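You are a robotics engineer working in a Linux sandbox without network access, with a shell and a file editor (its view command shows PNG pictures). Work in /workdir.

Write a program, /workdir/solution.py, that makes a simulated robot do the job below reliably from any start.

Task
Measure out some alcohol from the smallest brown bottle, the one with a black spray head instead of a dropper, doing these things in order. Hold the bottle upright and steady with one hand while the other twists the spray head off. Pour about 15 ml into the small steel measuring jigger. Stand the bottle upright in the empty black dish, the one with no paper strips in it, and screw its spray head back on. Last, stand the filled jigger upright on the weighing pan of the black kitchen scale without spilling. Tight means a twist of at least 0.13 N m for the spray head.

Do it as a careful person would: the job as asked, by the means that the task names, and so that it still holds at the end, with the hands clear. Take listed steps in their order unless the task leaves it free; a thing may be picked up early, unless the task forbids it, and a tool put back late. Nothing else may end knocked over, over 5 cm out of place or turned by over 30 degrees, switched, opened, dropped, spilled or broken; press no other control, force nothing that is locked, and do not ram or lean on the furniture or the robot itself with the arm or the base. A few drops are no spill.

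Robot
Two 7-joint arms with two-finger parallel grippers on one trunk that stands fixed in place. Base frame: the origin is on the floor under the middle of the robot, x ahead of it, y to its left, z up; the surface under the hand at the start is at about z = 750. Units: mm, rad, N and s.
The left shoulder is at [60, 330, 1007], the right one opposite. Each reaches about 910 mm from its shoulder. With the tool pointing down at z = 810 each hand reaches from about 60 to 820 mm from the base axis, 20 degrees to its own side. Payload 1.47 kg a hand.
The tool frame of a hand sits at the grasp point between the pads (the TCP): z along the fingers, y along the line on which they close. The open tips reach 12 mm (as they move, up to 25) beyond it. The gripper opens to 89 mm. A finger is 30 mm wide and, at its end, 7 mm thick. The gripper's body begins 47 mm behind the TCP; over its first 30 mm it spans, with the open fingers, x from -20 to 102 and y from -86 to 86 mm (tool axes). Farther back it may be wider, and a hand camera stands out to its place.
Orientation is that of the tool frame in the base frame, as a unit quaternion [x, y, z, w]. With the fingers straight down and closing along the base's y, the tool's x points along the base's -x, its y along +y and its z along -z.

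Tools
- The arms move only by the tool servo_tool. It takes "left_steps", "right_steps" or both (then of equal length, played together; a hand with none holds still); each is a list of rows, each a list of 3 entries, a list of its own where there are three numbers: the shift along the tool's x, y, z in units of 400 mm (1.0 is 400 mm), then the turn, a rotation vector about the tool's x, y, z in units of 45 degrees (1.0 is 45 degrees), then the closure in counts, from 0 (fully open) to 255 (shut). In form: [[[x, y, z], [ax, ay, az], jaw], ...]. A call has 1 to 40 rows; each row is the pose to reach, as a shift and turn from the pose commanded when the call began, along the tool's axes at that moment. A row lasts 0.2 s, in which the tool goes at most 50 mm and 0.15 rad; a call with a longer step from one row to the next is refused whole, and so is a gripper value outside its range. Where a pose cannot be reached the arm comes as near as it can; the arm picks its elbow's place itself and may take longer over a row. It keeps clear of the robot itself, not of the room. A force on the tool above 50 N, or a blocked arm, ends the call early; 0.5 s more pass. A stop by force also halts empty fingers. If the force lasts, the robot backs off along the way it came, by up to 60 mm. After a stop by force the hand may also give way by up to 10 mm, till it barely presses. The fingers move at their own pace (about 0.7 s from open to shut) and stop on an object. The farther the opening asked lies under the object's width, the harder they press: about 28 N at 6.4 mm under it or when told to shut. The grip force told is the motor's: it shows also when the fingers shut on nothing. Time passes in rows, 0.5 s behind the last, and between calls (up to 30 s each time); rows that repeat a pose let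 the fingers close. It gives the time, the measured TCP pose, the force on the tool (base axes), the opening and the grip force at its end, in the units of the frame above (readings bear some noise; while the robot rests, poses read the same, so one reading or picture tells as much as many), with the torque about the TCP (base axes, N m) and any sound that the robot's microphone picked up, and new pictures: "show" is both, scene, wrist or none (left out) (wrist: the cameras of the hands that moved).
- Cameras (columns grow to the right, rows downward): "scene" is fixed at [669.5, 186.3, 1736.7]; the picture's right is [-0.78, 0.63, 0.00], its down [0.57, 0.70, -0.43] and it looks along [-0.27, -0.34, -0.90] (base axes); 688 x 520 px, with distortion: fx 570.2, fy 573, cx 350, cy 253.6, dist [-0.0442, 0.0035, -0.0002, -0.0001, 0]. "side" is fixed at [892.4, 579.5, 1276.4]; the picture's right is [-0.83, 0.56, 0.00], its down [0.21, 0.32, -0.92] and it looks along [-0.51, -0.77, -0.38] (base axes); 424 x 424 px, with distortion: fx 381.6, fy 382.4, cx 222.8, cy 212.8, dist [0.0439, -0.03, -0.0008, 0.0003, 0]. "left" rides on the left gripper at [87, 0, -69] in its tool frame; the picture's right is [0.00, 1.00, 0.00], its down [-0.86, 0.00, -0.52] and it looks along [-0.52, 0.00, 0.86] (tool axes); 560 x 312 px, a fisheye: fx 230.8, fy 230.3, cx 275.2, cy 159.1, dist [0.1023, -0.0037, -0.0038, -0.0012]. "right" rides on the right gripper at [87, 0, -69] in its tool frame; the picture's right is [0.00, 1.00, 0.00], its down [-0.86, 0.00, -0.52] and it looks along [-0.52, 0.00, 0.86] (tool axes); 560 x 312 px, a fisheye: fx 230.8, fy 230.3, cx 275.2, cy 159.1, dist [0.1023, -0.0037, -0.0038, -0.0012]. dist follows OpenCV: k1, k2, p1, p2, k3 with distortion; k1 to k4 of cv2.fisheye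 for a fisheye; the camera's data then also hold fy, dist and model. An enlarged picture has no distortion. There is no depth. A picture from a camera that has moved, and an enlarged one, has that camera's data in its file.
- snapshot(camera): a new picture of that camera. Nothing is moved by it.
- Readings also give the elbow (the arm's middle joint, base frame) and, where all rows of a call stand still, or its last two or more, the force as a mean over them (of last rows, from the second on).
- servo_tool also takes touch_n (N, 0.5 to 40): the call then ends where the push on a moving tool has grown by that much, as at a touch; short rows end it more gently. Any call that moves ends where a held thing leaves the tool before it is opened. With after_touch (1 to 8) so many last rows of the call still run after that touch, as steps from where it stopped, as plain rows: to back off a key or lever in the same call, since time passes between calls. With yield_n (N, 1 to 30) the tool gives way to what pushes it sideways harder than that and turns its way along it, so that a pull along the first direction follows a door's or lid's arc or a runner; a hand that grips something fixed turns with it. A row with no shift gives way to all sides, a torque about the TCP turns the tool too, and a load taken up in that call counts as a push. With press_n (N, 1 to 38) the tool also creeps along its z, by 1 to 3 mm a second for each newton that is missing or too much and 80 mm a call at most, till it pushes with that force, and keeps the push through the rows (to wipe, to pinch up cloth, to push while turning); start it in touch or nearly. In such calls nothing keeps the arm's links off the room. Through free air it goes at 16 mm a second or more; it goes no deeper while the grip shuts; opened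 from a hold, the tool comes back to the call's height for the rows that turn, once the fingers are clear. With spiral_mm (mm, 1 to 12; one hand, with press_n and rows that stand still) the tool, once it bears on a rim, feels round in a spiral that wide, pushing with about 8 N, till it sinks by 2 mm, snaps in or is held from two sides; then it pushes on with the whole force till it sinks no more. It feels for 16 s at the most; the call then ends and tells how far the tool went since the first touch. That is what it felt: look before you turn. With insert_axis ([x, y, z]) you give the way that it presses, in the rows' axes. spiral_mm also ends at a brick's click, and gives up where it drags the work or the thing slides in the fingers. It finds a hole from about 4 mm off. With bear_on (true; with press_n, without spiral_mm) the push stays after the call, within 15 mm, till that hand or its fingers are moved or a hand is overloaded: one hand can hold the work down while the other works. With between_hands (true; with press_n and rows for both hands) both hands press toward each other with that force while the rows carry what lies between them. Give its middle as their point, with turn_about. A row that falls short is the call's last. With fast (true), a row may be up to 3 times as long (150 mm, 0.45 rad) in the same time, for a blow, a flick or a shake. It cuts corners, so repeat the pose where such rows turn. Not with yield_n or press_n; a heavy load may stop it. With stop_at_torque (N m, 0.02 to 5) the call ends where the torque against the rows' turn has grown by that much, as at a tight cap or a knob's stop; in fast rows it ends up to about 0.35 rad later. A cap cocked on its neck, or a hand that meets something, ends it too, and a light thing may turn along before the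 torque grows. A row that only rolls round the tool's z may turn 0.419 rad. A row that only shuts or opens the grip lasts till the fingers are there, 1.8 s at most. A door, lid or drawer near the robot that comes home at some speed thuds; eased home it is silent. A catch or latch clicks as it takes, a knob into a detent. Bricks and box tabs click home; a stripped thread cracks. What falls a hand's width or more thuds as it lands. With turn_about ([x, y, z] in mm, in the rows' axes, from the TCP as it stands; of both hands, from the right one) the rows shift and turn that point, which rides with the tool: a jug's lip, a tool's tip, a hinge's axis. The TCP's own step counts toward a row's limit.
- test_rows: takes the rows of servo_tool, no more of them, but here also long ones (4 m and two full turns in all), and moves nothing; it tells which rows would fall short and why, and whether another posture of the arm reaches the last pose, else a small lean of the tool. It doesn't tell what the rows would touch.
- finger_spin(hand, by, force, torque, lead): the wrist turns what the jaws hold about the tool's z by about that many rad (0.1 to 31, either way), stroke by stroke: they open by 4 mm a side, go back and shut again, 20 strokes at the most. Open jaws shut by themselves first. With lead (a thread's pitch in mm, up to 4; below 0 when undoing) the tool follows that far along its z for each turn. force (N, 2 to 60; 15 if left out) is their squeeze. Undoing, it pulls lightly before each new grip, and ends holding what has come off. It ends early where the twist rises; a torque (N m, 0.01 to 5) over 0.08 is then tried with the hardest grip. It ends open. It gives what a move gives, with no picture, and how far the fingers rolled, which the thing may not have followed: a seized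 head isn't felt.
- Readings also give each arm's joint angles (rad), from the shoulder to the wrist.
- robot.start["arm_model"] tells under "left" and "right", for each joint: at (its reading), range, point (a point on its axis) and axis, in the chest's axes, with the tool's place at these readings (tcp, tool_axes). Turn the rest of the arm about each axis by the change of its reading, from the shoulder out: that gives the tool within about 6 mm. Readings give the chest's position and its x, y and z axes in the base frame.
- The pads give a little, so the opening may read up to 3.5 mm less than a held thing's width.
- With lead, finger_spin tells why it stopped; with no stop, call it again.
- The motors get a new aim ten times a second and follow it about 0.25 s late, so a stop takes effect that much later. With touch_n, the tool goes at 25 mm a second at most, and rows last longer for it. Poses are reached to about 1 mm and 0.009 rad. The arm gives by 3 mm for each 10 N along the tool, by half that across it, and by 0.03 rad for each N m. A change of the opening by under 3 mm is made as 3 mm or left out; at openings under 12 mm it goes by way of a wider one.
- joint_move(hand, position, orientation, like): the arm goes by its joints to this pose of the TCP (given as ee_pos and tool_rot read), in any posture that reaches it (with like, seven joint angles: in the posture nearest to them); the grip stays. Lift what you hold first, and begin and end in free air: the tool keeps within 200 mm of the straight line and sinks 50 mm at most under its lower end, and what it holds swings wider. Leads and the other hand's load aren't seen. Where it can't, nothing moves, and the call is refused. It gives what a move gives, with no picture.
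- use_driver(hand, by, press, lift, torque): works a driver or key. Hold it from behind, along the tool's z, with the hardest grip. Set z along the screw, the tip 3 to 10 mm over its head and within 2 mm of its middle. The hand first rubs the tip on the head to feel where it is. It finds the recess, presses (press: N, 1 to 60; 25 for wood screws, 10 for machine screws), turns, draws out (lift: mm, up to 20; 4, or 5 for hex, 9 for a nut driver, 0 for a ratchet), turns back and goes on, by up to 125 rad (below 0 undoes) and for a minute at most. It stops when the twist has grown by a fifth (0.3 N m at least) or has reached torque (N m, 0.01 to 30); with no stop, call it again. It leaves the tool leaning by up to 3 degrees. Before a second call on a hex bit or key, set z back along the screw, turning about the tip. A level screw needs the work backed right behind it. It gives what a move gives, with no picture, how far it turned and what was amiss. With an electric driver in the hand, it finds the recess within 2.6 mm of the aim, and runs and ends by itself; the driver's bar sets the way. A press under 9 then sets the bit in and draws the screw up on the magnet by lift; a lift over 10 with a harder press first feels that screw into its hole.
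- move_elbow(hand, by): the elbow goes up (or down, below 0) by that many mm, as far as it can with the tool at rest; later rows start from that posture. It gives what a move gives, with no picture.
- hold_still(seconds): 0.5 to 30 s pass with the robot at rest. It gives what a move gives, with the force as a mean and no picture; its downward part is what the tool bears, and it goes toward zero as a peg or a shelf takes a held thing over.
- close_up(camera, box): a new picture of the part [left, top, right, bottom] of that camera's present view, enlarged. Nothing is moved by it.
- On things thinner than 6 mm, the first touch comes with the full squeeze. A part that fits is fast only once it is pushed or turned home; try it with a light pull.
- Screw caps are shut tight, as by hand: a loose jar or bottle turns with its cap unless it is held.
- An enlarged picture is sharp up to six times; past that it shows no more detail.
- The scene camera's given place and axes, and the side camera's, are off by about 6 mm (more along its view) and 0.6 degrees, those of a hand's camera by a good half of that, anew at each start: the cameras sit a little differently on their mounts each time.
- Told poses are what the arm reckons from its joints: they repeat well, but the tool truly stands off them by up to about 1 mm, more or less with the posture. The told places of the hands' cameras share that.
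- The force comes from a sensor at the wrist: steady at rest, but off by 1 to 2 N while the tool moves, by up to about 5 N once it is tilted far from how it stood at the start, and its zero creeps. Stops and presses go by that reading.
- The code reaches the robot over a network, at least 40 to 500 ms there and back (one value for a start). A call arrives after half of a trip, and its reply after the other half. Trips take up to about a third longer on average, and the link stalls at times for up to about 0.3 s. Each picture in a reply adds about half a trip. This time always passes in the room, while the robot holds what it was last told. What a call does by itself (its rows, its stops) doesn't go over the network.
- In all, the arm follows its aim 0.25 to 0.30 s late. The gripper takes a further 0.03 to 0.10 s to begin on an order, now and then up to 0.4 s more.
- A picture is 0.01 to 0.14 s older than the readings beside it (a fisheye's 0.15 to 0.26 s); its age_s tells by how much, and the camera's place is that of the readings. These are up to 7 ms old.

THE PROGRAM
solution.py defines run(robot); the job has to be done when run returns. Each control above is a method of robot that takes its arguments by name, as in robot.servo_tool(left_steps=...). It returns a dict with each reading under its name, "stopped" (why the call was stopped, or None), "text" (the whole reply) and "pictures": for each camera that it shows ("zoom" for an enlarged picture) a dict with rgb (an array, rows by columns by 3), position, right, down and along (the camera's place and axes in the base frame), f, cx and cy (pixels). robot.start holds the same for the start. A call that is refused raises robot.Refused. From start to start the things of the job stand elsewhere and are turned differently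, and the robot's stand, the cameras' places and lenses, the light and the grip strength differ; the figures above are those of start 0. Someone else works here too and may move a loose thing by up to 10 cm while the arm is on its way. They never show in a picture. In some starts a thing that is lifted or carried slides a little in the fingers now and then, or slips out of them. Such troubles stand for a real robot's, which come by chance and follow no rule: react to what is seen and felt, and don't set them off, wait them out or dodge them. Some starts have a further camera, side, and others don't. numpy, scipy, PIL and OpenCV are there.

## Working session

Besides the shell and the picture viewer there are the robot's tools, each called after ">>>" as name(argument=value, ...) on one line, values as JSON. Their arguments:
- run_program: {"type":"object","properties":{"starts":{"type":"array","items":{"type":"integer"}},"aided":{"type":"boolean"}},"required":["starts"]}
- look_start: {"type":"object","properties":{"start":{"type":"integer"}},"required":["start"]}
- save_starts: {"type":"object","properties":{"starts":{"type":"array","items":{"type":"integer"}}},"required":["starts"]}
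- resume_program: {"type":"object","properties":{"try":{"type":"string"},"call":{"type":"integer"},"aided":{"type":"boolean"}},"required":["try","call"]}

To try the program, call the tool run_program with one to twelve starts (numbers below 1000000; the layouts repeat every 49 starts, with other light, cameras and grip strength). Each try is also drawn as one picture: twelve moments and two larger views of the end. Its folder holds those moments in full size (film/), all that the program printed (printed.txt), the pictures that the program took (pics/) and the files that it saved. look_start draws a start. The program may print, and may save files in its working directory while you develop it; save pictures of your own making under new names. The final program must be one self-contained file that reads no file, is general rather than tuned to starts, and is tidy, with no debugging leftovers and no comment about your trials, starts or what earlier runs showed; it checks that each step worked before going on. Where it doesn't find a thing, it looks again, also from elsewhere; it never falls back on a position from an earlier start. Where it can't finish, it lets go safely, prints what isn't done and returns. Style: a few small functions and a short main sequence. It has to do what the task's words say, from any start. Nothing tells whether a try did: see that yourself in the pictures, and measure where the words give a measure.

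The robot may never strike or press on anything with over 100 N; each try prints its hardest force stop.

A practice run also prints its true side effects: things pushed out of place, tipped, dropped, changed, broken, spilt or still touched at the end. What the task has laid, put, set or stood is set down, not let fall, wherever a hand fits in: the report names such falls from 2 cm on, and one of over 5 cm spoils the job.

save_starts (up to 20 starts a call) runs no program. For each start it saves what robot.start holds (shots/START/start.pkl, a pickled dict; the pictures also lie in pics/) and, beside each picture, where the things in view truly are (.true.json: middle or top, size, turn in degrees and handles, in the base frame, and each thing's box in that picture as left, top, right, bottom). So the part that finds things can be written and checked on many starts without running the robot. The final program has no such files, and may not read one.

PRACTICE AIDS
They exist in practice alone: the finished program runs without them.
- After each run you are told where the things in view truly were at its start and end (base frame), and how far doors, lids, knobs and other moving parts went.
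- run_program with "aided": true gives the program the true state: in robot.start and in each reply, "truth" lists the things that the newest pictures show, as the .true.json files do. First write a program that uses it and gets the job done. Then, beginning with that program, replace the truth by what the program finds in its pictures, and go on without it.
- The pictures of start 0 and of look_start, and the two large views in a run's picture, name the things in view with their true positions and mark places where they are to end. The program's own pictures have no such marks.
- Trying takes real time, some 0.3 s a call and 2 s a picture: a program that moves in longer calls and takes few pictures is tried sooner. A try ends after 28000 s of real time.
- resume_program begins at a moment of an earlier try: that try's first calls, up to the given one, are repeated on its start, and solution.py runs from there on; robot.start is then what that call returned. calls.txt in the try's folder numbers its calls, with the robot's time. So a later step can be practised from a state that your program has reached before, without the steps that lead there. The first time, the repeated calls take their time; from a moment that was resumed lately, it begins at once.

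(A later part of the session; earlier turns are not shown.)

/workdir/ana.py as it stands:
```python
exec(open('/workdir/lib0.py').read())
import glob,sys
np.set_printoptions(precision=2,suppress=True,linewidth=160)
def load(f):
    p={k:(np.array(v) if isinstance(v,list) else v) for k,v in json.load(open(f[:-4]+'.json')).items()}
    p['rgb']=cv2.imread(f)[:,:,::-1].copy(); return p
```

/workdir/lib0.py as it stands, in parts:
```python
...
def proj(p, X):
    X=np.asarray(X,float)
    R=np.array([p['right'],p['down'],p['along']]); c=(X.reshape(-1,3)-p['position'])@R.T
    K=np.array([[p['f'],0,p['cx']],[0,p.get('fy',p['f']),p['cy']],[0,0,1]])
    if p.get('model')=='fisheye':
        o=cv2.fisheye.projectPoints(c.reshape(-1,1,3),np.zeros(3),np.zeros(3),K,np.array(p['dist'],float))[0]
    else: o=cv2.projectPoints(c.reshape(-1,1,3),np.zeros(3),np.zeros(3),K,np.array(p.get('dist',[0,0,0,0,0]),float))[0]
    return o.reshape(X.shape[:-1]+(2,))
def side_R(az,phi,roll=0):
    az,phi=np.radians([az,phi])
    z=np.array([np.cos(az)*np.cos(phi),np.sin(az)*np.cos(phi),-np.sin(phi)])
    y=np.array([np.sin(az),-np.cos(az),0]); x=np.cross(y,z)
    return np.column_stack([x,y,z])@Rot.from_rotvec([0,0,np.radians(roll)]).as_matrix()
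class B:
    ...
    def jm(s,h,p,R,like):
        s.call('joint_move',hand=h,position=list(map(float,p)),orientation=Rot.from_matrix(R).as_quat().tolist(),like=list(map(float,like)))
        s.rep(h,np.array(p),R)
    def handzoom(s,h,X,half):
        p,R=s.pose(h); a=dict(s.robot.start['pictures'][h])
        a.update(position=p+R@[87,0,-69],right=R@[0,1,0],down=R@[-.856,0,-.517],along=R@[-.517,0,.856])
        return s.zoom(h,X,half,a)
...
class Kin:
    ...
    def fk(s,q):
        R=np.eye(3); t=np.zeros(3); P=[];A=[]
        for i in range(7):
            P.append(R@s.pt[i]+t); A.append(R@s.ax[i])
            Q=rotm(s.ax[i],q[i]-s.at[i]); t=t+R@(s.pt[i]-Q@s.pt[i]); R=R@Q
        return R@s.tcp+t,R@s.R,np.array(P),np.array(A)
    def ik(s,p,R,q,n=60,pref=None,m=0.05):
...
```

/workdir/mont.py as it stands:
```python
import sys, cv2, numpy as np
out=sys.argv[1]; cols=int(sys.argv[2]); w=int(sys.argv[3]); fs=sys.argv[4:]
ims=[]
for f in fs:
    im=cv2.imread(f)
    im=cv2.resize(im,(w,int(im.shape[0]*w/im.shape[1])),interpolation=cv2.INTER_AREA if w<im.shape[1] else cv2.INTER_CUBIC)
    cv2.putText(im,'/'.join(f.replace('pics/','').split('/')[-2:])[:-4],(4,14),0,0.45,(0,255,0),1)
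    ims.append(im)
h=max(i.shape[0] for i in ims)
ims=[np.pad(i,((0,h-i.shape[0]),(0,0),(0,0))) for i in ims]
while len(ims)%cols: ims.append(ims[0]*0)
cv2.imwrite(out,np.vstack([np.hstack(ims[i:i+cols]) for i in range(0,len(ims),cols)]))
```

View /workdir/v/a.jpg

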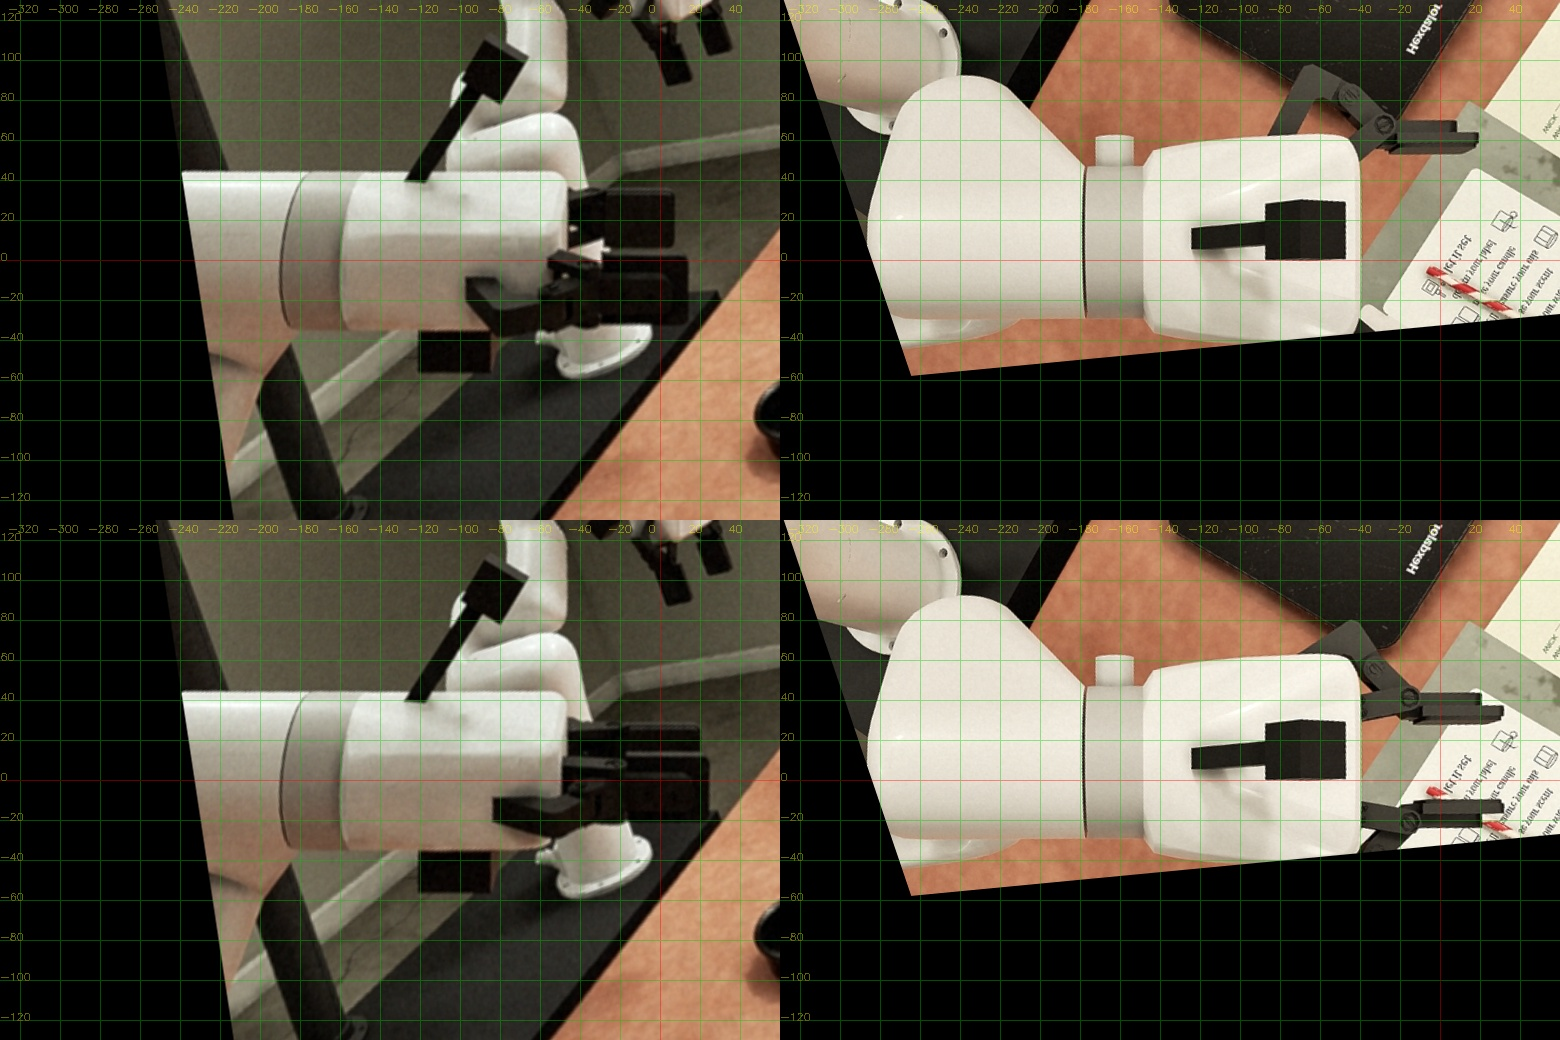

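```bash
cd /workdir; python3 - <<'E'
exec(open('/workdir/ana.py').read())
st=pickle.load(open('shots/18/start.pkl','rb'))
print(st['right_joint angles'],st['left_joint angles'])
rng=np.random.default_rng(0)
def sols(h,p,R,n=40):
    k=Kin(st,h); print(h,p); out=[]
    for i in range(n):
        q,ok=k.ik(np.array(p),R,rng.uniform(k.lo,k.hi)*0.7)
        if ok and q[1]*0+1: out.append(q)
    out.sort(key=lambda q:-k.fk(q)[2][5][2])
    for q in out[::max(1,len(out)//9)]: P=k.fk(q)[2]; print(q,'elbow',P[3].round(),'wrist',P[5].round())
sols('right',[725,-94,790],side_R(20,16))
sols('right',[725,-94,790],side_R(45,16))
sols('left',[725,-94,790],side_R(-35,16))
sols('right',[400,-100,790],side_R(90,16))
sols('right',[400,-100,790],side_R(60,16))
sols('left',[400,-250,790],side_R(-60,16))
E
```

```text
[1.203, -0.531, -0.482, 1.977, -0.237, 1.641, -2.375] [1.096, -0.518, -0.426, 2.105, -0.206, 1.517, -2.41]
right [725, -94, 790]
[ 2.63 -1.96 -1.63  1.81 -0.03 -0.99 -1.8 ] elbow [ 321. -416.  893.] wrist [ 481. -104.  875.]
[-0.5   1.86  1.41  1.81 -0.04 -1.   -1.65] elbow [ 330. -418.  917.] wrist [ 478. -103.  864.]
[ 1.1   1.63 -1.19  1.79  0.03 -1.02  1.32] elbow [235. -92. 970.] wrist [ 522. -246.  840.]
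[ 2.76 -1.52 -2.07  1.8  -0.04 -1.01 -1.15] elbow [ 350. -397.  997.] wrist [ 470. -113.  828.]
[ 0.92  1.33 -0.82  1.79  0.02 -1.03  0.83] elbow [ 269. -121. 1041.] wrist [ 508. -233.  809.]
[ 0.9   1.32 -0.8   1.79  0.02 -1.03  0.81] elbow [ 271. -123. 1044.] wrist [ 507. -232.  808.]
[ 0.9   1.32 -0.8   1.79  0.02 -1.03  0.8 ] elbow [ 272. -124. 1045.] wrist [ 507. -231.  807.]
[-2.4  -1.2   2.58  1.79  0.01 -1.03  0.54] elbow [ 292. -155. 1072.] wrist [ 498. -218.  795.]
[ 0.71  1.18 -0.51  1.79  0.   -1.03  0.49] elbow [ 295. -161. 1076.] wrist [ 497. -215.  794.]
[-2.61 -1.11  2.88  1.79 -0.01 -1.03  0.24] elbow [ 313. -198. 1091.] wrist [ 489. -199.  787.]
[ 0.19  1.1   0.2   1.79 -0.02 -1.03 -0.18] elbow [ 338. -267. 1093.] wrist [ 478. -170.  786.]
[-2.7  -1.1   3.    1.79 -0.01 -1.03  0.13] elbow [ 320. -215. 1095.] wrist [ 486. -192.  786.]
right [725, -94, 790]
[-0.26  0.93  0.58  1.7   2.23  0.57 -3.  ] elbow [ 320. -371. 1146.] wrist [ 565. -240.  930.]
[-0.52  1.16  0.94  1.63  2.19  0.32  3.  ] elbow [ 325. -432. 1095.] wrist [ 579. -254.  930.]
[ 0.36  0.82 -0.18  1.77  2.4   0.91 -2.65] elbow [ 297. -251. 1169.] wrist [ 545. -224.  923.]
[-0.69  1.68  1.31  1.4   2.98 -0.05  1.65] elbow [ 316. -476.  962.] wrist [ 612. -314.  864.]
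[ 2.44 -1.73 -1.84  1.4  -3.   -0.05  1.3 ] elbow [ 311. -478.  946.] wrist [ 605. -317.  839.]
[-0.68  1.59  1.12  1.84 -0.44 -0.41 -1.13] elbow [ 318. -476.  980.] wrist [ 502. -220.  827.]
[ 0.49  1.33 -0.63  1.46 -0.58 -1.24  0.76] elbow [ 335. -219. 1037.] wrist [ 583. -309.  805.]
[ 0.43  1.29 -0.53  1.47 -0.63 -1.21  0.68] elbow [ 339. -232. 1046.] wrist [ 579. -307.  801.]
[ 2.61 -1.41 -2.3   1.72 -0.86 -0.53 -0.47] elbow [ 334. -445. 1019.] wrist [ 520. -251.  793.]
[-0.17  1.21  0.34  1.6  -0.94 -0.83  0.09] elbow [ 350. -363. 1065.] wrist [ 547. -281.  785.]
[ 2.89 -1.24 -2.69  1.62 -0.95 -0.76 -0.  ] elbow [ 349. -382. 1059.] wrist [ 542. -276.  785.]
left [725, -94, 790]
[ 1.12  1.83 -1.49  1.33 -0.02 -0.84  1.64] elbow [230.  99. 928.] wrist [575. 103. 863.]
[-2.05 -1.69  1.87  1.33 -0.04 -0.83  1.39] elbow [237.  96. 956.] wrist [570. 105. 845.]
[-2.06 -1.66  1.92  1.33 -0.05 -0.83  1.33] elbow [240.  97. 962.] wrist [569. 105. 841.]
[-2.09 -1.58  2.06  1.33 -0.06 -0.83  1.17] elbow [247. 100. 979.] wrist [564. 104. 830.]
[-2.15 -1.49  2.23  1.34 -0.07 -0.82  0.99] elbow [256. 106. 998.] wrist [558. 101. 818.]
[ 0.15  1.41  0.74  1.38 -0.05 -0.75 -0.74] elbow [ 347.  250. 1016.] wrist [488.   9. 804.]
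[ 0.21  1.36  0.61  1.38 -0.07 -0.76 -0.59] elbow [ 343.  238. 1026.] wrist [492.  17. 797.]
[ 0.25  1.34  0.53  1.38 -0.07 -0.76 -0.5 ] elbow [ 339.  230. 1031.] wrist [495.  23. 794.]
[ 0.7   1.29 -0.29  1.35 -0.1  -0.79  0.34] elbow [ 296.  152. 1040.] wrist [529.  74. 789.]
[ 0.37  1.29  0.31  1.37 -0.09 -0.77 -0.27] elbow [ 330.  209. 1041.] wrist [502.  37. 788.]
[ 0.63  1.27 -0.16  1.36 -0.1  -0.79  0.21] elbow [ 304.  163. 1043.] wrist [523.  67. 787.]
[-2.73 -1.28 -2.91  1.37 -0.09 -0.77 -0.18] elbow [ 326.  201. 1043.] wrist [506.  42. 786.]
[ 0.42  1.28  0.22  1.37 -0.09 -0.77 -0.17] elbow [ 325.  200. 1043.] wrist [506.  43. 786.]
right [400, -100, 790]
[-0.12  0.46  0.16  2.48  1.52  1.22 -2.92] elbow [ 236. -343. 1247.] wrist [ 383. -317.  929.]
[-0.31  0.48  0.35  2.48  1.48  1.14 -2.91] elbow [ 236. -367. 1244.] wrist [ 383. -317.  929.]
[ 0.89  0.67 -0.84  2.48  1.77  1.73 -2.89] elbow [ 221. -192. 1216.] wrist [ 381. -317.  929.]
[ 0.99  0.74 -0.94  2.49  1.82  1.82 -2.87] elbow [ 217. -168. 1202.] wrist [ 380. -317.  928.]
[-1.61 -1.79  1.95  2.61  3.    2.62 -2.08] elbow [120. -50. 924.] wrist [ 334. -327.  893.]
[ 1.76 -1.47 -2.06  2.6  -0.25  0.3  -1.79] elbow [ 161. -610. 1013.] wrist [ 326. -333.  874.]
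[ 1.63  2.01 -1.1   2.6  -2.81  2.59 -1.73] elbow [ 91. -72. 861.] wrist [ 325. -334.  870.]
[-1.65  1.96  1.02  2.51 -1.15  0.66 -1.17] elbow [  85. -594.  871.] wrist [ 330. -346.  829.]
[-1.68  2.01  1.02  2.5  -1.2   0.72 -1.14] elbow [  77. -587.  857.] wrist [ 331. -346.  828.]
[-0.58  1.07  0.45  2.17 -1.95 -0.9   0.1 ] elbow [ 307. -463. 1105.] wrist [ 408. -358.  785.]
[ 0.06  0.98 -0.13  2.2  -1.58 -1.4  -0.04] elbow [ 332. -319. 1128.] wrist [ 397. -358.  785.]
[ 0.31  1.03 -0.35  2.2  -1.46 -1.6  -0.02] elbow [ 329. -264. 1116.] wrist [ 398. -358.  785.]
[-0.28  0.98  0.17  2.2  -1.75 -1.14 -0.01] elbow [ 325. -395. 1126.] wrist [ 399. -358.  785.]
right [400, -100, 790]
[-1.86 -0.55  2.21  2.83  2.47  1.59 -2.82] elbow [ 152. -170. 1240.] wrist [ 270. -276.  927.]
[-1.55  2.01  1.12  2.85  0.58 -0.64 -2.7 ] elbow [ 113. -585.  862.] wrist [ 263. -273.  924.]
[-1.16  0.98  1.13  2.67  2.2   0.53  2.6 ] elbow [ 205. -547. 1151.] wrist [ 324. -309.  921.]
[-1.33 -1.18  2.08  2.89  3.    1.89 -2.24] elbow [  38.  -46. 1095.] wrist [ 236. -264.  903.]
[ 1.71 -1.76 -2.13  2.89  0.07 -0.56 -2.18] elbow [ 144. -603.  923.] wrist [ 233. -264.  900.]
[ 1.75 -1.7  -2.17  2.89 -0.09 -0.56 -2.02] elbow [ 155. -604.  939.] wrist [ 227. -263.  890.]
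[-1.04 -1.63  2.25  2.87 -2.79  1.83 -1.76] elbow [-53. -59. 957.] wrist [ 219. -265.  872.]
[-1.44  1.66  1.02  2.49  3.    0.09  1.23] elbow [ 142. -611.  954.] wrist [ 340. -347.  834.]
[ 1.65 -1.74 -2.2   2.49 -3.    0.09  0.84] elbow [ 124. -610.  927.] wrist [ 323. -346.  809.]
[ 0.17  0.96 -0.05  2.63 -0.87 -1.61 -0.33] elbow [ 327. -286. 1131.] wrist [ 250. -310.  789.]
left [400, -250, 790]
[-1.17 -1.97  1.68  1.95  0.06 -1.08  1.79] elbow [  5.  63. 887.] wrist [348. -11. 874.]
[ 0.11  1.93  1.43  1.95 -0.06 -1.06 -1.74] elbow [325. 248. 897.] wrist [218. -85. 870.]
[ 0.21  1.59  1.14  1.94 -0.06 -1.08 -1.27] elbow [336. 222. 979.] wrist [215. -76. 837.]
[ 0.24  1.54  1.1   1.94 -0.06 -1.09 -1.2 ] elbow [335. 216. 991.] wrist [216. -74. 832.]
[ 0.41  1.3   0.82  1.94 -0.05 -1.1  -0.82] elbow [ 313.  179. 1050.] wrist [226. -60. 808.]
[-1.68 -1.15  2.6   1.93  0.02 -1.12  0.51] elbow [ 117.   49. 1086.] wrist [304. -10. 794.]
[ 0.63  1.14  0.51  1.93 -0.04 -1.11 -0.48] elbow [ 275.  141. 1089.] wrist [242. -46. 793.]
[ 0.84  1.06  0.24  1.93 -0.02 -1.12 -0.22] elbow [ 238.  112. 1105.] wrist [257. -35. 787.]
[ 1.09  1.04 -0.06  1.93 -0.01 -1.12  0.06] elbow [ 193.   84. 1109.] wrist [274. -24. 785.]
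[ 1.06  1.04 -0.03  1.93 -0.01 -1.12  0.03] elbow [ 197.   87. 1109.] wrist [273. -25. 785.]
```

```bash
cd /workdir; cat >> lib0.py <<'E'
def follow(k,q,p,R,n=20):
    p0,R0=k.fk(q)[:2]; rv=Rot.from_matrix(R@R0.T).as_rotvec(); ok=True
    for i in range(1,n+1):
        q,ok=k.ik(p0+(p-p0)*i/n,Rot.from_rotvec(rv*i/n).as_matrix()@R0,q)
    return q,ok
E
cat > body.py <<'E'
np.set_printoptions(precision=3,suppress=True,linewidth=160)
def run(robot):
    b=B(robot); k=Kin(robot.start,'right')
    def go(p,R,**kw):
        q,ok=follow(k,np.array(b.r['right_joint angles']),np.array(p,float),R)
        b.go('right',p,R,**kw); print('    pred',q,ok,'wrist',k.fk(b.r['right_joint angles'])[2][5])
    b.jm('right',[600,-230,930],side_R(55,16),[-0.1,0.6,0.2,2.2,2.3,0.9,-2.7])
    go([600,-230,830],side_R(55,10))
    go([600,-230,780],side_R(55,10),touch_n=4,step=3)
    go([600,-230,830],side_R(55,20))
    go([600,-230,765],side_R(55,20),touch_n=4,step=3)
    go([600,-230,830],side_R(55,16))
    go([660,-160,815],side_R(45,16),show='both')
    b.handzoom('right',[725,-94,805],110)
    b.handzoom('right',[725,-94,835],45)
    go([620,-200,805],side_R(45,16),show='both')
    b.handzoom('right',[725,-94,805],70)
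    go([560,-200,900],side_R(60,16))
    go([450,-100,900],side_R(90,16))
    go([450,-100,900],side_R(90,16,45))
    go([450,-100,900],side_R(90,16,90))
    go([450,-100,900],side_R(90,16,0))
    go([450,-100,900],side_R(90,16,-45))
    go([450,-100,900],side_R(90,16,-90))
    go([450,-100,900],side_R(90,16,0))
    go([450,-100,900],side_R(90,60))
    go([450,-100,900],side_R(90,106))
    go([450,-100,900],side_R(90,16))
E
cat lib0.py body.py > solution.py
```

```text
(no output)
```

>>> run_program(starts=[18], aided=true)

```text
start 18: the program ran to its end; ended at 56 s after 22 calls; force stops 0; side effects: none; picture: runs/006_start18/film.png
truly, at the start (base frame, mm): spray bottle middle [725.0, -94.0, 790.0], turned -50.0 degrees; jigger middle [723.0, 147.0, 793.0], turned -90.0 degrees; empty dish middle [365.0, -169.0, 765.0], turned 89.0 degrees; kitchen scale pan top [388.0, 180.0, 768.0], turned -90.0 degrees; kitchen scale middle [370.0, 180.0, 759.0], turned -90.0 degrees; kitchen scale tare button middle [284.0, 125.0, 769.0], slid to -0.0 (shut 0.0, open 2.0); record card middle [598.0, 164.0, 751.0], turned -88.0 degrees
truly, at the end (base frame, mm): spray bottle middle [725.0, -94.0, 790.0], turned -50.0 degrees; jigger middle [723.0, 147.0, 793.0], turned -90.0 degrees; empty dish middle [365.0, -169.0, 765.0], turned 89.0 degrees; kitchen scale pan top [388.0, 180.0, 768.0], turned -90.0 degrees; spray button middle [725.0, -94.0, 854.0], slid to -0.0 (shut 0.0, open 4.0); spray head middle [725.0, -94.0, 801.0], turned -50.0 degrees; kitchen scale tare button middle [284.0, 125.0, 769.0], slid to -0.0 (shut 0.0, open 2.0); kitchen scale middle [370.0, 180.0, 759.0], turned -90.0 degrees; paper straw middle [695.0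, 66.0, 754.0], turned -92.0 degrees; record card middle [598.0, 164.0, 751.0], turned -88.0 degrees; scent strip middle [733.0, -249.0, 783.0], turned -120.0 degrees; dish with the black cherry strip middle [768.0, -211.0, 765.0], turned -90.0 degrees; candle jar middle [689.0, -351.0, 798.0], turned -20.0 degrees; scent strip middle [762.0, -253.0, 779.0], turned -100.0 degrees; scent strip middle [775.0, -255.0, 780.0], turned -97.0 degrees; wipe sachet middle [759.0, 67.0, 751.0], turned 172.0 degrees
truly, parts that move: kitchen scale tare button slides from 0 (shut) to 2 (open) mm: -0 at the start, -0 to -0 on the way, -0 at the end; spray button slides from 0 (shut) to 4 (open) mm: -0 at the start, -0 to -0 on the way, -0 at the end
9.673 1030.071]
t 29.3 right [450.1, -99.6, 900.0] err [0.1 0.4 0. ] 0.007 F [-2.2, 0.3, 2.6] T [-0.4, -0.07, -0.29] w 88.8 0.0 q [0.016, 0.201, 0.014, 2.407, 1.449, 1.321, -1.799] None []
    pred [ 0.021  0.193  0.009  2.41   1.449  1.315 -1.799] True wrist [ 410.864 -319.635 1028.098]
t 31.9 right [450.1, -99.8, 900.2] err [0.1 0.2 0.2] 0.004 F [-2.4, 0.3, 2.6] T [-0.39, -0.09, -0.31] w 88.8 0.0 q [0.021, 0.192, 0.01, 2.412, 1.452, 1.312, -1.012] None []
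    pred [ 0.024  0.193  0.006  2.41   1.45   1.316 -1.013] True wrist [ 409.379 -319.28  1030.039]
t 35.7 right [449.4, -100.0, 899.9] err [-0.6  0.  -0.1] 0.004 F [-2.3, 0.4, 2.6] T [-0.4, -0.08, -0.31] w 88.8 0.1 q [0.0, 0.188, 0.031, 2.416, 1.45, 1.307, -2.583] None []
    pred [ 0.007  0.193  0.024  2.411  1.448  1.313 -2.583] True wrist [ 408.273 -319.532 1030.494]
t 40.3 right [450.7, -100.0, 900.4] err [0.7 0.  0.4] 0.008 F [-2.3, 0.3, 2.8] T [-0.43, -0.08, -0.31] w 88.8 0.0 q [-1.354, 1.201, 1.436, 2.522, 0.264, 0.443, -2.653] None []
    pred [-1.305  0.926  1.432  2.488  0.757  0.566 -3.004] True wrist [ 379.66  -331.726  988.93 ]
t 42.9 right [450.1, -100.6, 899.3] err [ 0.1 -0.6 -0.7] 0.005 F [-2.6, 0.4, 2.5] T [-0.39, -0.1, -0.34] w 88.8 0.1 q [-1.412, 1.543, 1.382, 2.515, -0.503, 0.476, -2.871] None []
    pred [-1.399  1.458  1.392  2.527 -0.324  0.44  -3.004] True wrist [ 376.664 -342.699  949.349]
t 46.8 right [449.6, -99.8, 899.7] err [-0.4  0.2 -0.3] 0.003 F [-2.3, 0.4, 2.8] T [-0.44, -0.09, -0.3] w 88.8 0.0 q [-1.372, 1.29, 1.422, 2.536, 0.065, 0.419, -1.719] None []
    pred [-1.368  1.253  1.431  2.535  0.144  0.421 -1.777] True wrist [ 374.914 -334.015  978.014]
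t 49.2 right [450.2, -99.5, 900.7] err [0.2 0.5 0.7] 0.006 F [-1.0, -0.3, 0.8] T [-0.03, -0.12, -0.07] w 88.8 0.1 q [-1.325, 0.485, 1.716, 2.44, 0.007, 0.574, -1.211] None []
    pred [-1.325  0.48   1.715  2.441  0.022  0.576 -1.229] True wrist [ 378.423 -245.369 1101.433]
t 51.8 right [449.7, -100.8, 899.4] err [-0.3 -0.8 -0.6] 0.003 F [0.2, -0.1, -0.3] T [0.01, 0.02, -0.01] w 88.8 0.1 q [-1.332, -0.405, 1.864, 2.065, 0.166, 1.105, -1.129] None []
    pred [-0.411  0.315  1.134  2.034 -0.525  1.223 -0.596] True wrist [ 380.635  -64.54  1145.189]
t 55.6 right [449.9, -98.8, 900.7] err [-0.1  1.2  0.7] 0.004 F [-2.2, 0.1, 2.5] T [-0.37, -0.08, -0.29] w 88.8 0.0 q [-1.374, 1.321, 1.419, 2.534, -0.023, 0.419, -1.651] None []
    pred [-1.374  1.289  1.424  2.536  0.061  0.418 -1.716] True wrist [ 375.193 -334.401  975.142]
```

```bash
cd /workdir; head -18 runs/006_start18/printed.txt; python3 mont.py v/a.jpg 3 600 runs/006_start18/pics/*zoom.png runs/006_start18/pics/00[1-9]_right.png runs/006_start18/pics/00[1-9]_scene.png
```

```text
t 3.3 right [600.1, -230.3, 929.9] err [ 0.1 -0.3 -0.1] 0.002 F [-2.9, 0.8, 3.4] T [-0.45, 0.17, -0.39] w 88.8 0.1 q [-0.073, 0.208, -0.075, 2.29, 1.782, 1.086, -2.48] None []
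t 5.1 right [599.7, -229.7, 830.3] err [-0.3  0.3  0.3] 0.002 F [-3.3, 0.8, 3.3] T [-0.44, 0.21, -0.44] w 88.8 0.1 q [-0.126, 0.532, -0.065, 2.234, 1.92, 1.279, -2.77] None []
    pred [-0.126  0.533 -0.066  2.233  1.92   1.283 -2.772] True wrist [ 444.951 -402.992  943.005]
t 9.0 right [600.3, -229.8, 790.2] err [ 0.3  0.2 10.2] 0.004 F [-3.4, 0.7, 4.0] T [-0.48, 0.26, -0.43] w 88.8 0.0 q [-0.133, 0.651, -0.061, 2.183, 1.941, 1.306, -2.836] stopped in row 15 (right hand): the force on the tool changed by as much as was asked; the commanded pose now lies on the row's line, as far along as the tool got []
    pred [-0.136  0.685 -0.061  2.17   1.943  1.319 -2.855] True wrist [ 449.902 -405.37   905.65 ]
t 10.6 right [600.1, -230.3, 830.4] err [ 0.1 -0.3  0.4] 0.006 F [-2.7, 0.4, 3.0] T [-0.38, 0.12, -0.33] w 88.8 0.0 q [-0.054, 0.443, -0.082, 2.239, 1.862, 1.082, -2.662] None []
    pred [-0.053  0.441 -0.082  2.24   1.861  1.076 -2.658] True wrist [ 451.23  -381.45   977.095]
t 15.5 right [600.1, -230.2, 774.8] err [ 0.1 -0.2  9.8] 0.005 F [-2.7, 0.2, 3.6] T [-0.41, 0.16, -0.32] w 88.8 0.0 q [-0.066, 0.602, -0.075, 2.183, 1.915, 1.117, -2.772] stopped in row 21 (right hand): the force on the tool changed by as much as was asked; the commanded pose now lies on the row's line, as far along as the tool got []
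    pred [-0.066  0.631 -0.075  2.171  1.922  1.122 -2.783] True wrist [ 457.909 -384.64   925.389]
t 17.1 right [599.5, -229.8, 830.5] err [-0.5  0.2  0.5] 0.005 F [-3.1, 0.5, 3.1] T [-0.4, 0.14, -0.38] w 88.8 0.1 q [-0.082, 0.469, -0.073, 2.243, 1.888, 1.15, -2.702] None []
    pred [-0.085  0.475 -0.074  2.24   1.889  1.158 -2.707] True wrist [ 448.123 -388.885  965.908]
t 19.1 right [659.6, -159.8, 814.9] err [-0.4  0.2 -0.1] 0.006 F [-3.3, 0.7, 3.2] T [-0.36, 0.2, -0.39] w 88.8 0.3 q [0.058, 0.585, 0.026, 2.091, 2.271, 0.946, -2.78] None []
    pred [ 0.057  0.584  0.027  2.091  2.274  0.948 -2.787] True wrist [ 487.322 -295.088  951.037]
t 21.8 right [620.8, -200.2, 805.2] err [ 0.8 -0.2  0.2] 0.005 F [-2.9, 0.8, 3.5] T [-0.39, 0.23, -0.37] w 88.8 0.0 q [-0.007, 0.532, -0.014, 2.238, 2.217, 1.058, -2.834] None []
    pred [-0.008  0.529 -0.012  2.241  2.217  1.052 -2.831] True wrist [ 450.508 -337.912  941.837]
t 24.5 right [559.5, -199.8, 899.6] err [-0.5  0.2 -0.4] 0.004 F [-3.3, 0.3, 3.0] T [-0.4, 0.1, -0.42] w 88.8 0.1 q [-0.054, 0.211, -0.058, 2.384, 1.785, 1.127, -2.578] None []
    pred [-0.055  0.213 -0.059  2.383  1.783  1.131 -2.582] True wrist [ 414.916 -369.165 1030.253]
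t 26.7 right [450.4, -100.5, 899.6] err [ 0.4 -0.5 -0.4] 0.008 F [-2.3, 0.3, 2.8] T [-0.42, -0.09, -0.29] w 88.8 0.1 q [0.014, 0.194, 0.016, 2.409, 1.443, 1.311, -2.587] None [][ WARN:0@0.065] global loadsave.cpp:275 findDecoder imread_('runs/006_start18/pics/00[1-9]_right.png'): can't open/read file: check file path/integrity
Traceback (most recent call last):
  File "/workdir/mont.py", line 6, in <module>
    im=cv2.resize(im,(w,int(im.shape[0]*w/im.shape[1])),interpolation=cv2.INTER_AREA if w<im.shape[1] else cv2.INTER_CUBIC)
                            ^^^^^^^^
AttributeError: 'NoneType' object has no attribute 'shape'
```

View /workdir/v/a.jpg

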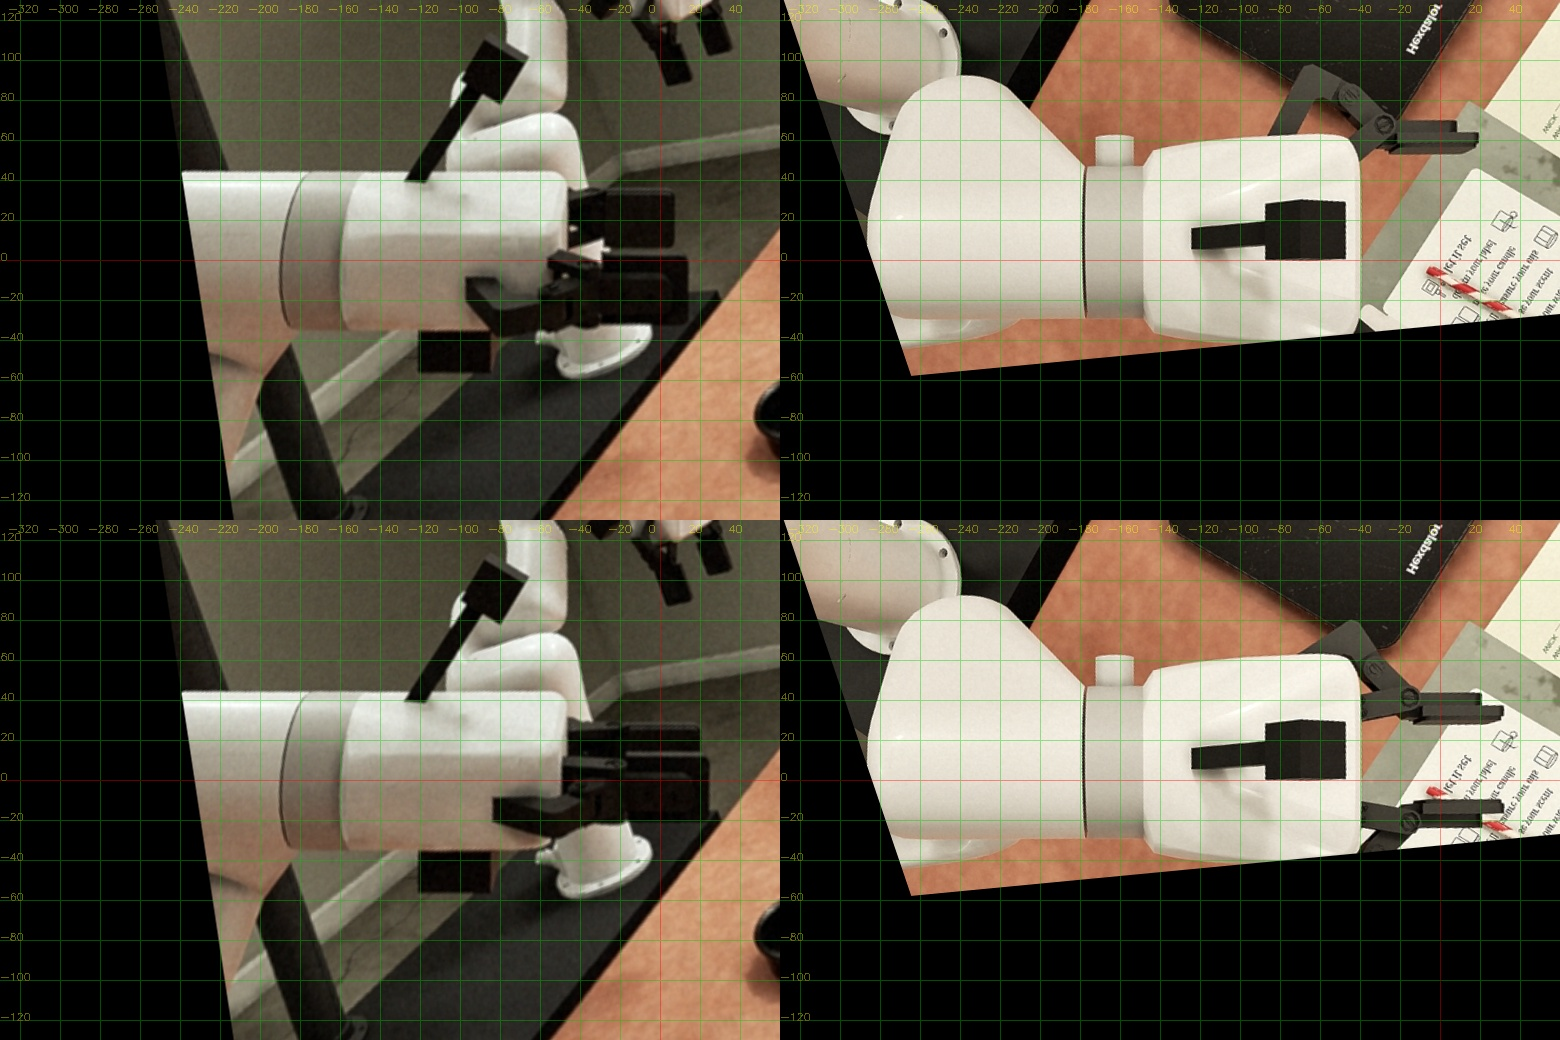

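```bash
cd /workdir; rm v/a.jpg; python3 mont.py v/a.jpg 3 600 $(ls runs/006_start18/pics/*.png | grep -v 000_)
```

```text
(no output)
```

View /workdir/v/a.jpg

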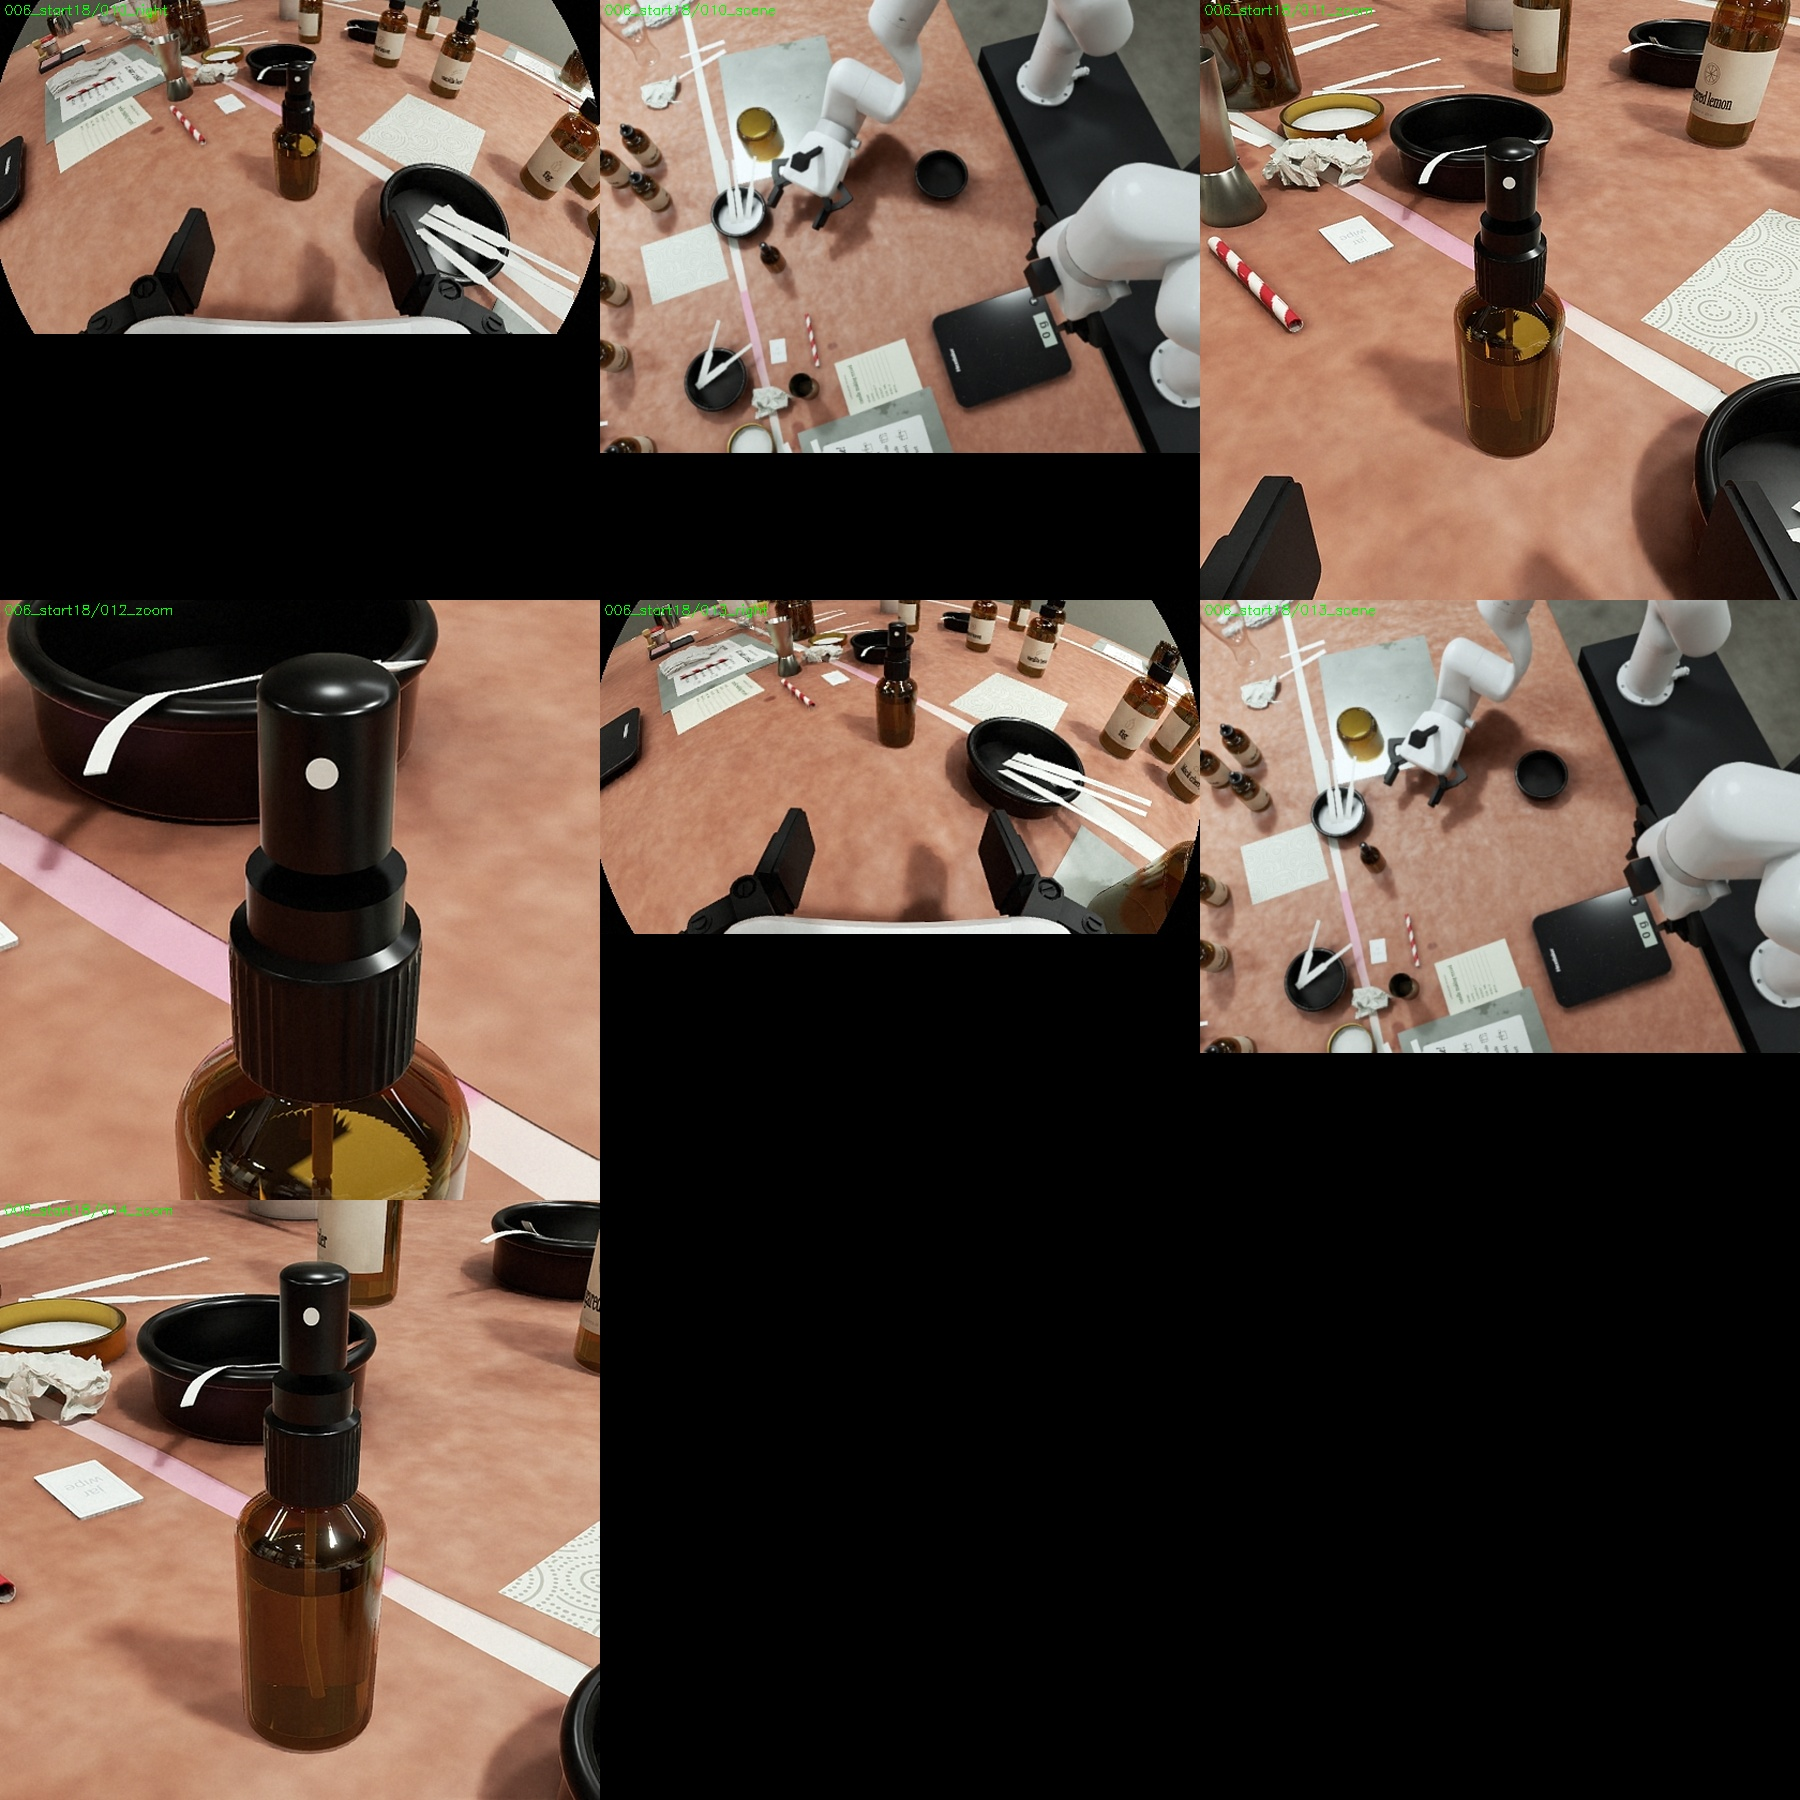

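```bash
cd /workdir; cat >> ana.py <<'E'
def rect(a,c,z0,z1,hw,s=6,grid=True):
    c=np.array(c,float); d=c[:2]-a['position'][:2]; d/=np.linalg.norm(d); u=np.array([d[1],-d[0],0])
    uu,zz=np.meshgrid(np.arange(-hw,hw,1/s),np.arange(z1,z0,-1/s))
    X=np.array([c[0],c[1],0])+uu[...,None]*u+zz[...,None]*[0,0,1]
    uv=proj(a,X).astype(np.float32)
    im0=cv2.remap(a['rgb'],uv[...,0],uv[...,1],cv2.INTER_CUBIC)[:,:,::-1].copy()
    im0=(255*(im0/255.)**0.65).astype(np.uint8); im=im0.copy()
    if grid:
        for z in range(int(z0//10*10),int(z1),10):
            y=int((z1-z)*s); cv2.line(im,(0,y),(im.shape[1],y),(0,255,0),1); cv2.putText(im0,str(z),(0,y),0,0.4,(255,0,0))
        for x in range(-int(hw//5*5),int(hw),5):
            cv2.line(im,(int((x+hw)*s),0),(int((x+hw)*s),im.shape[0]),(0,255,0) if x else (0,0,255),1)
    print('elev',np.degrees(np.arctan2(a['position'][2]-(z0+z1)/2,np.linalg.norm(c[:2]-a['position'][:2]))))
    return cv2.addWeighted(im,0.25,im0,0.75,0)
E
python3 - <<'E'
exec(open('/workdir/ana.py').read())
o=[rect(load('runs/006_start18/pics/014_zoom.png'),[725,-94],735,875,30,7),rect(load('runs/006_start18/pics/012_zoom.png'),[725,-94],735,875,30,7),rect(load('runs/003_start0/pics/002_zoom.png'),[768,-117],735,875,35,7),rect(load('runs/003_start0/pics/001_zoom.png'),[725,-194],735,875,30,7)]
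cv2.imwrite('v/a.jpg',np.hstack(o))
E
```

```text
elev 27.981300175695633
elev 39.62686906324051
elev 33.67428597969128
elev 30.780058735268547
```

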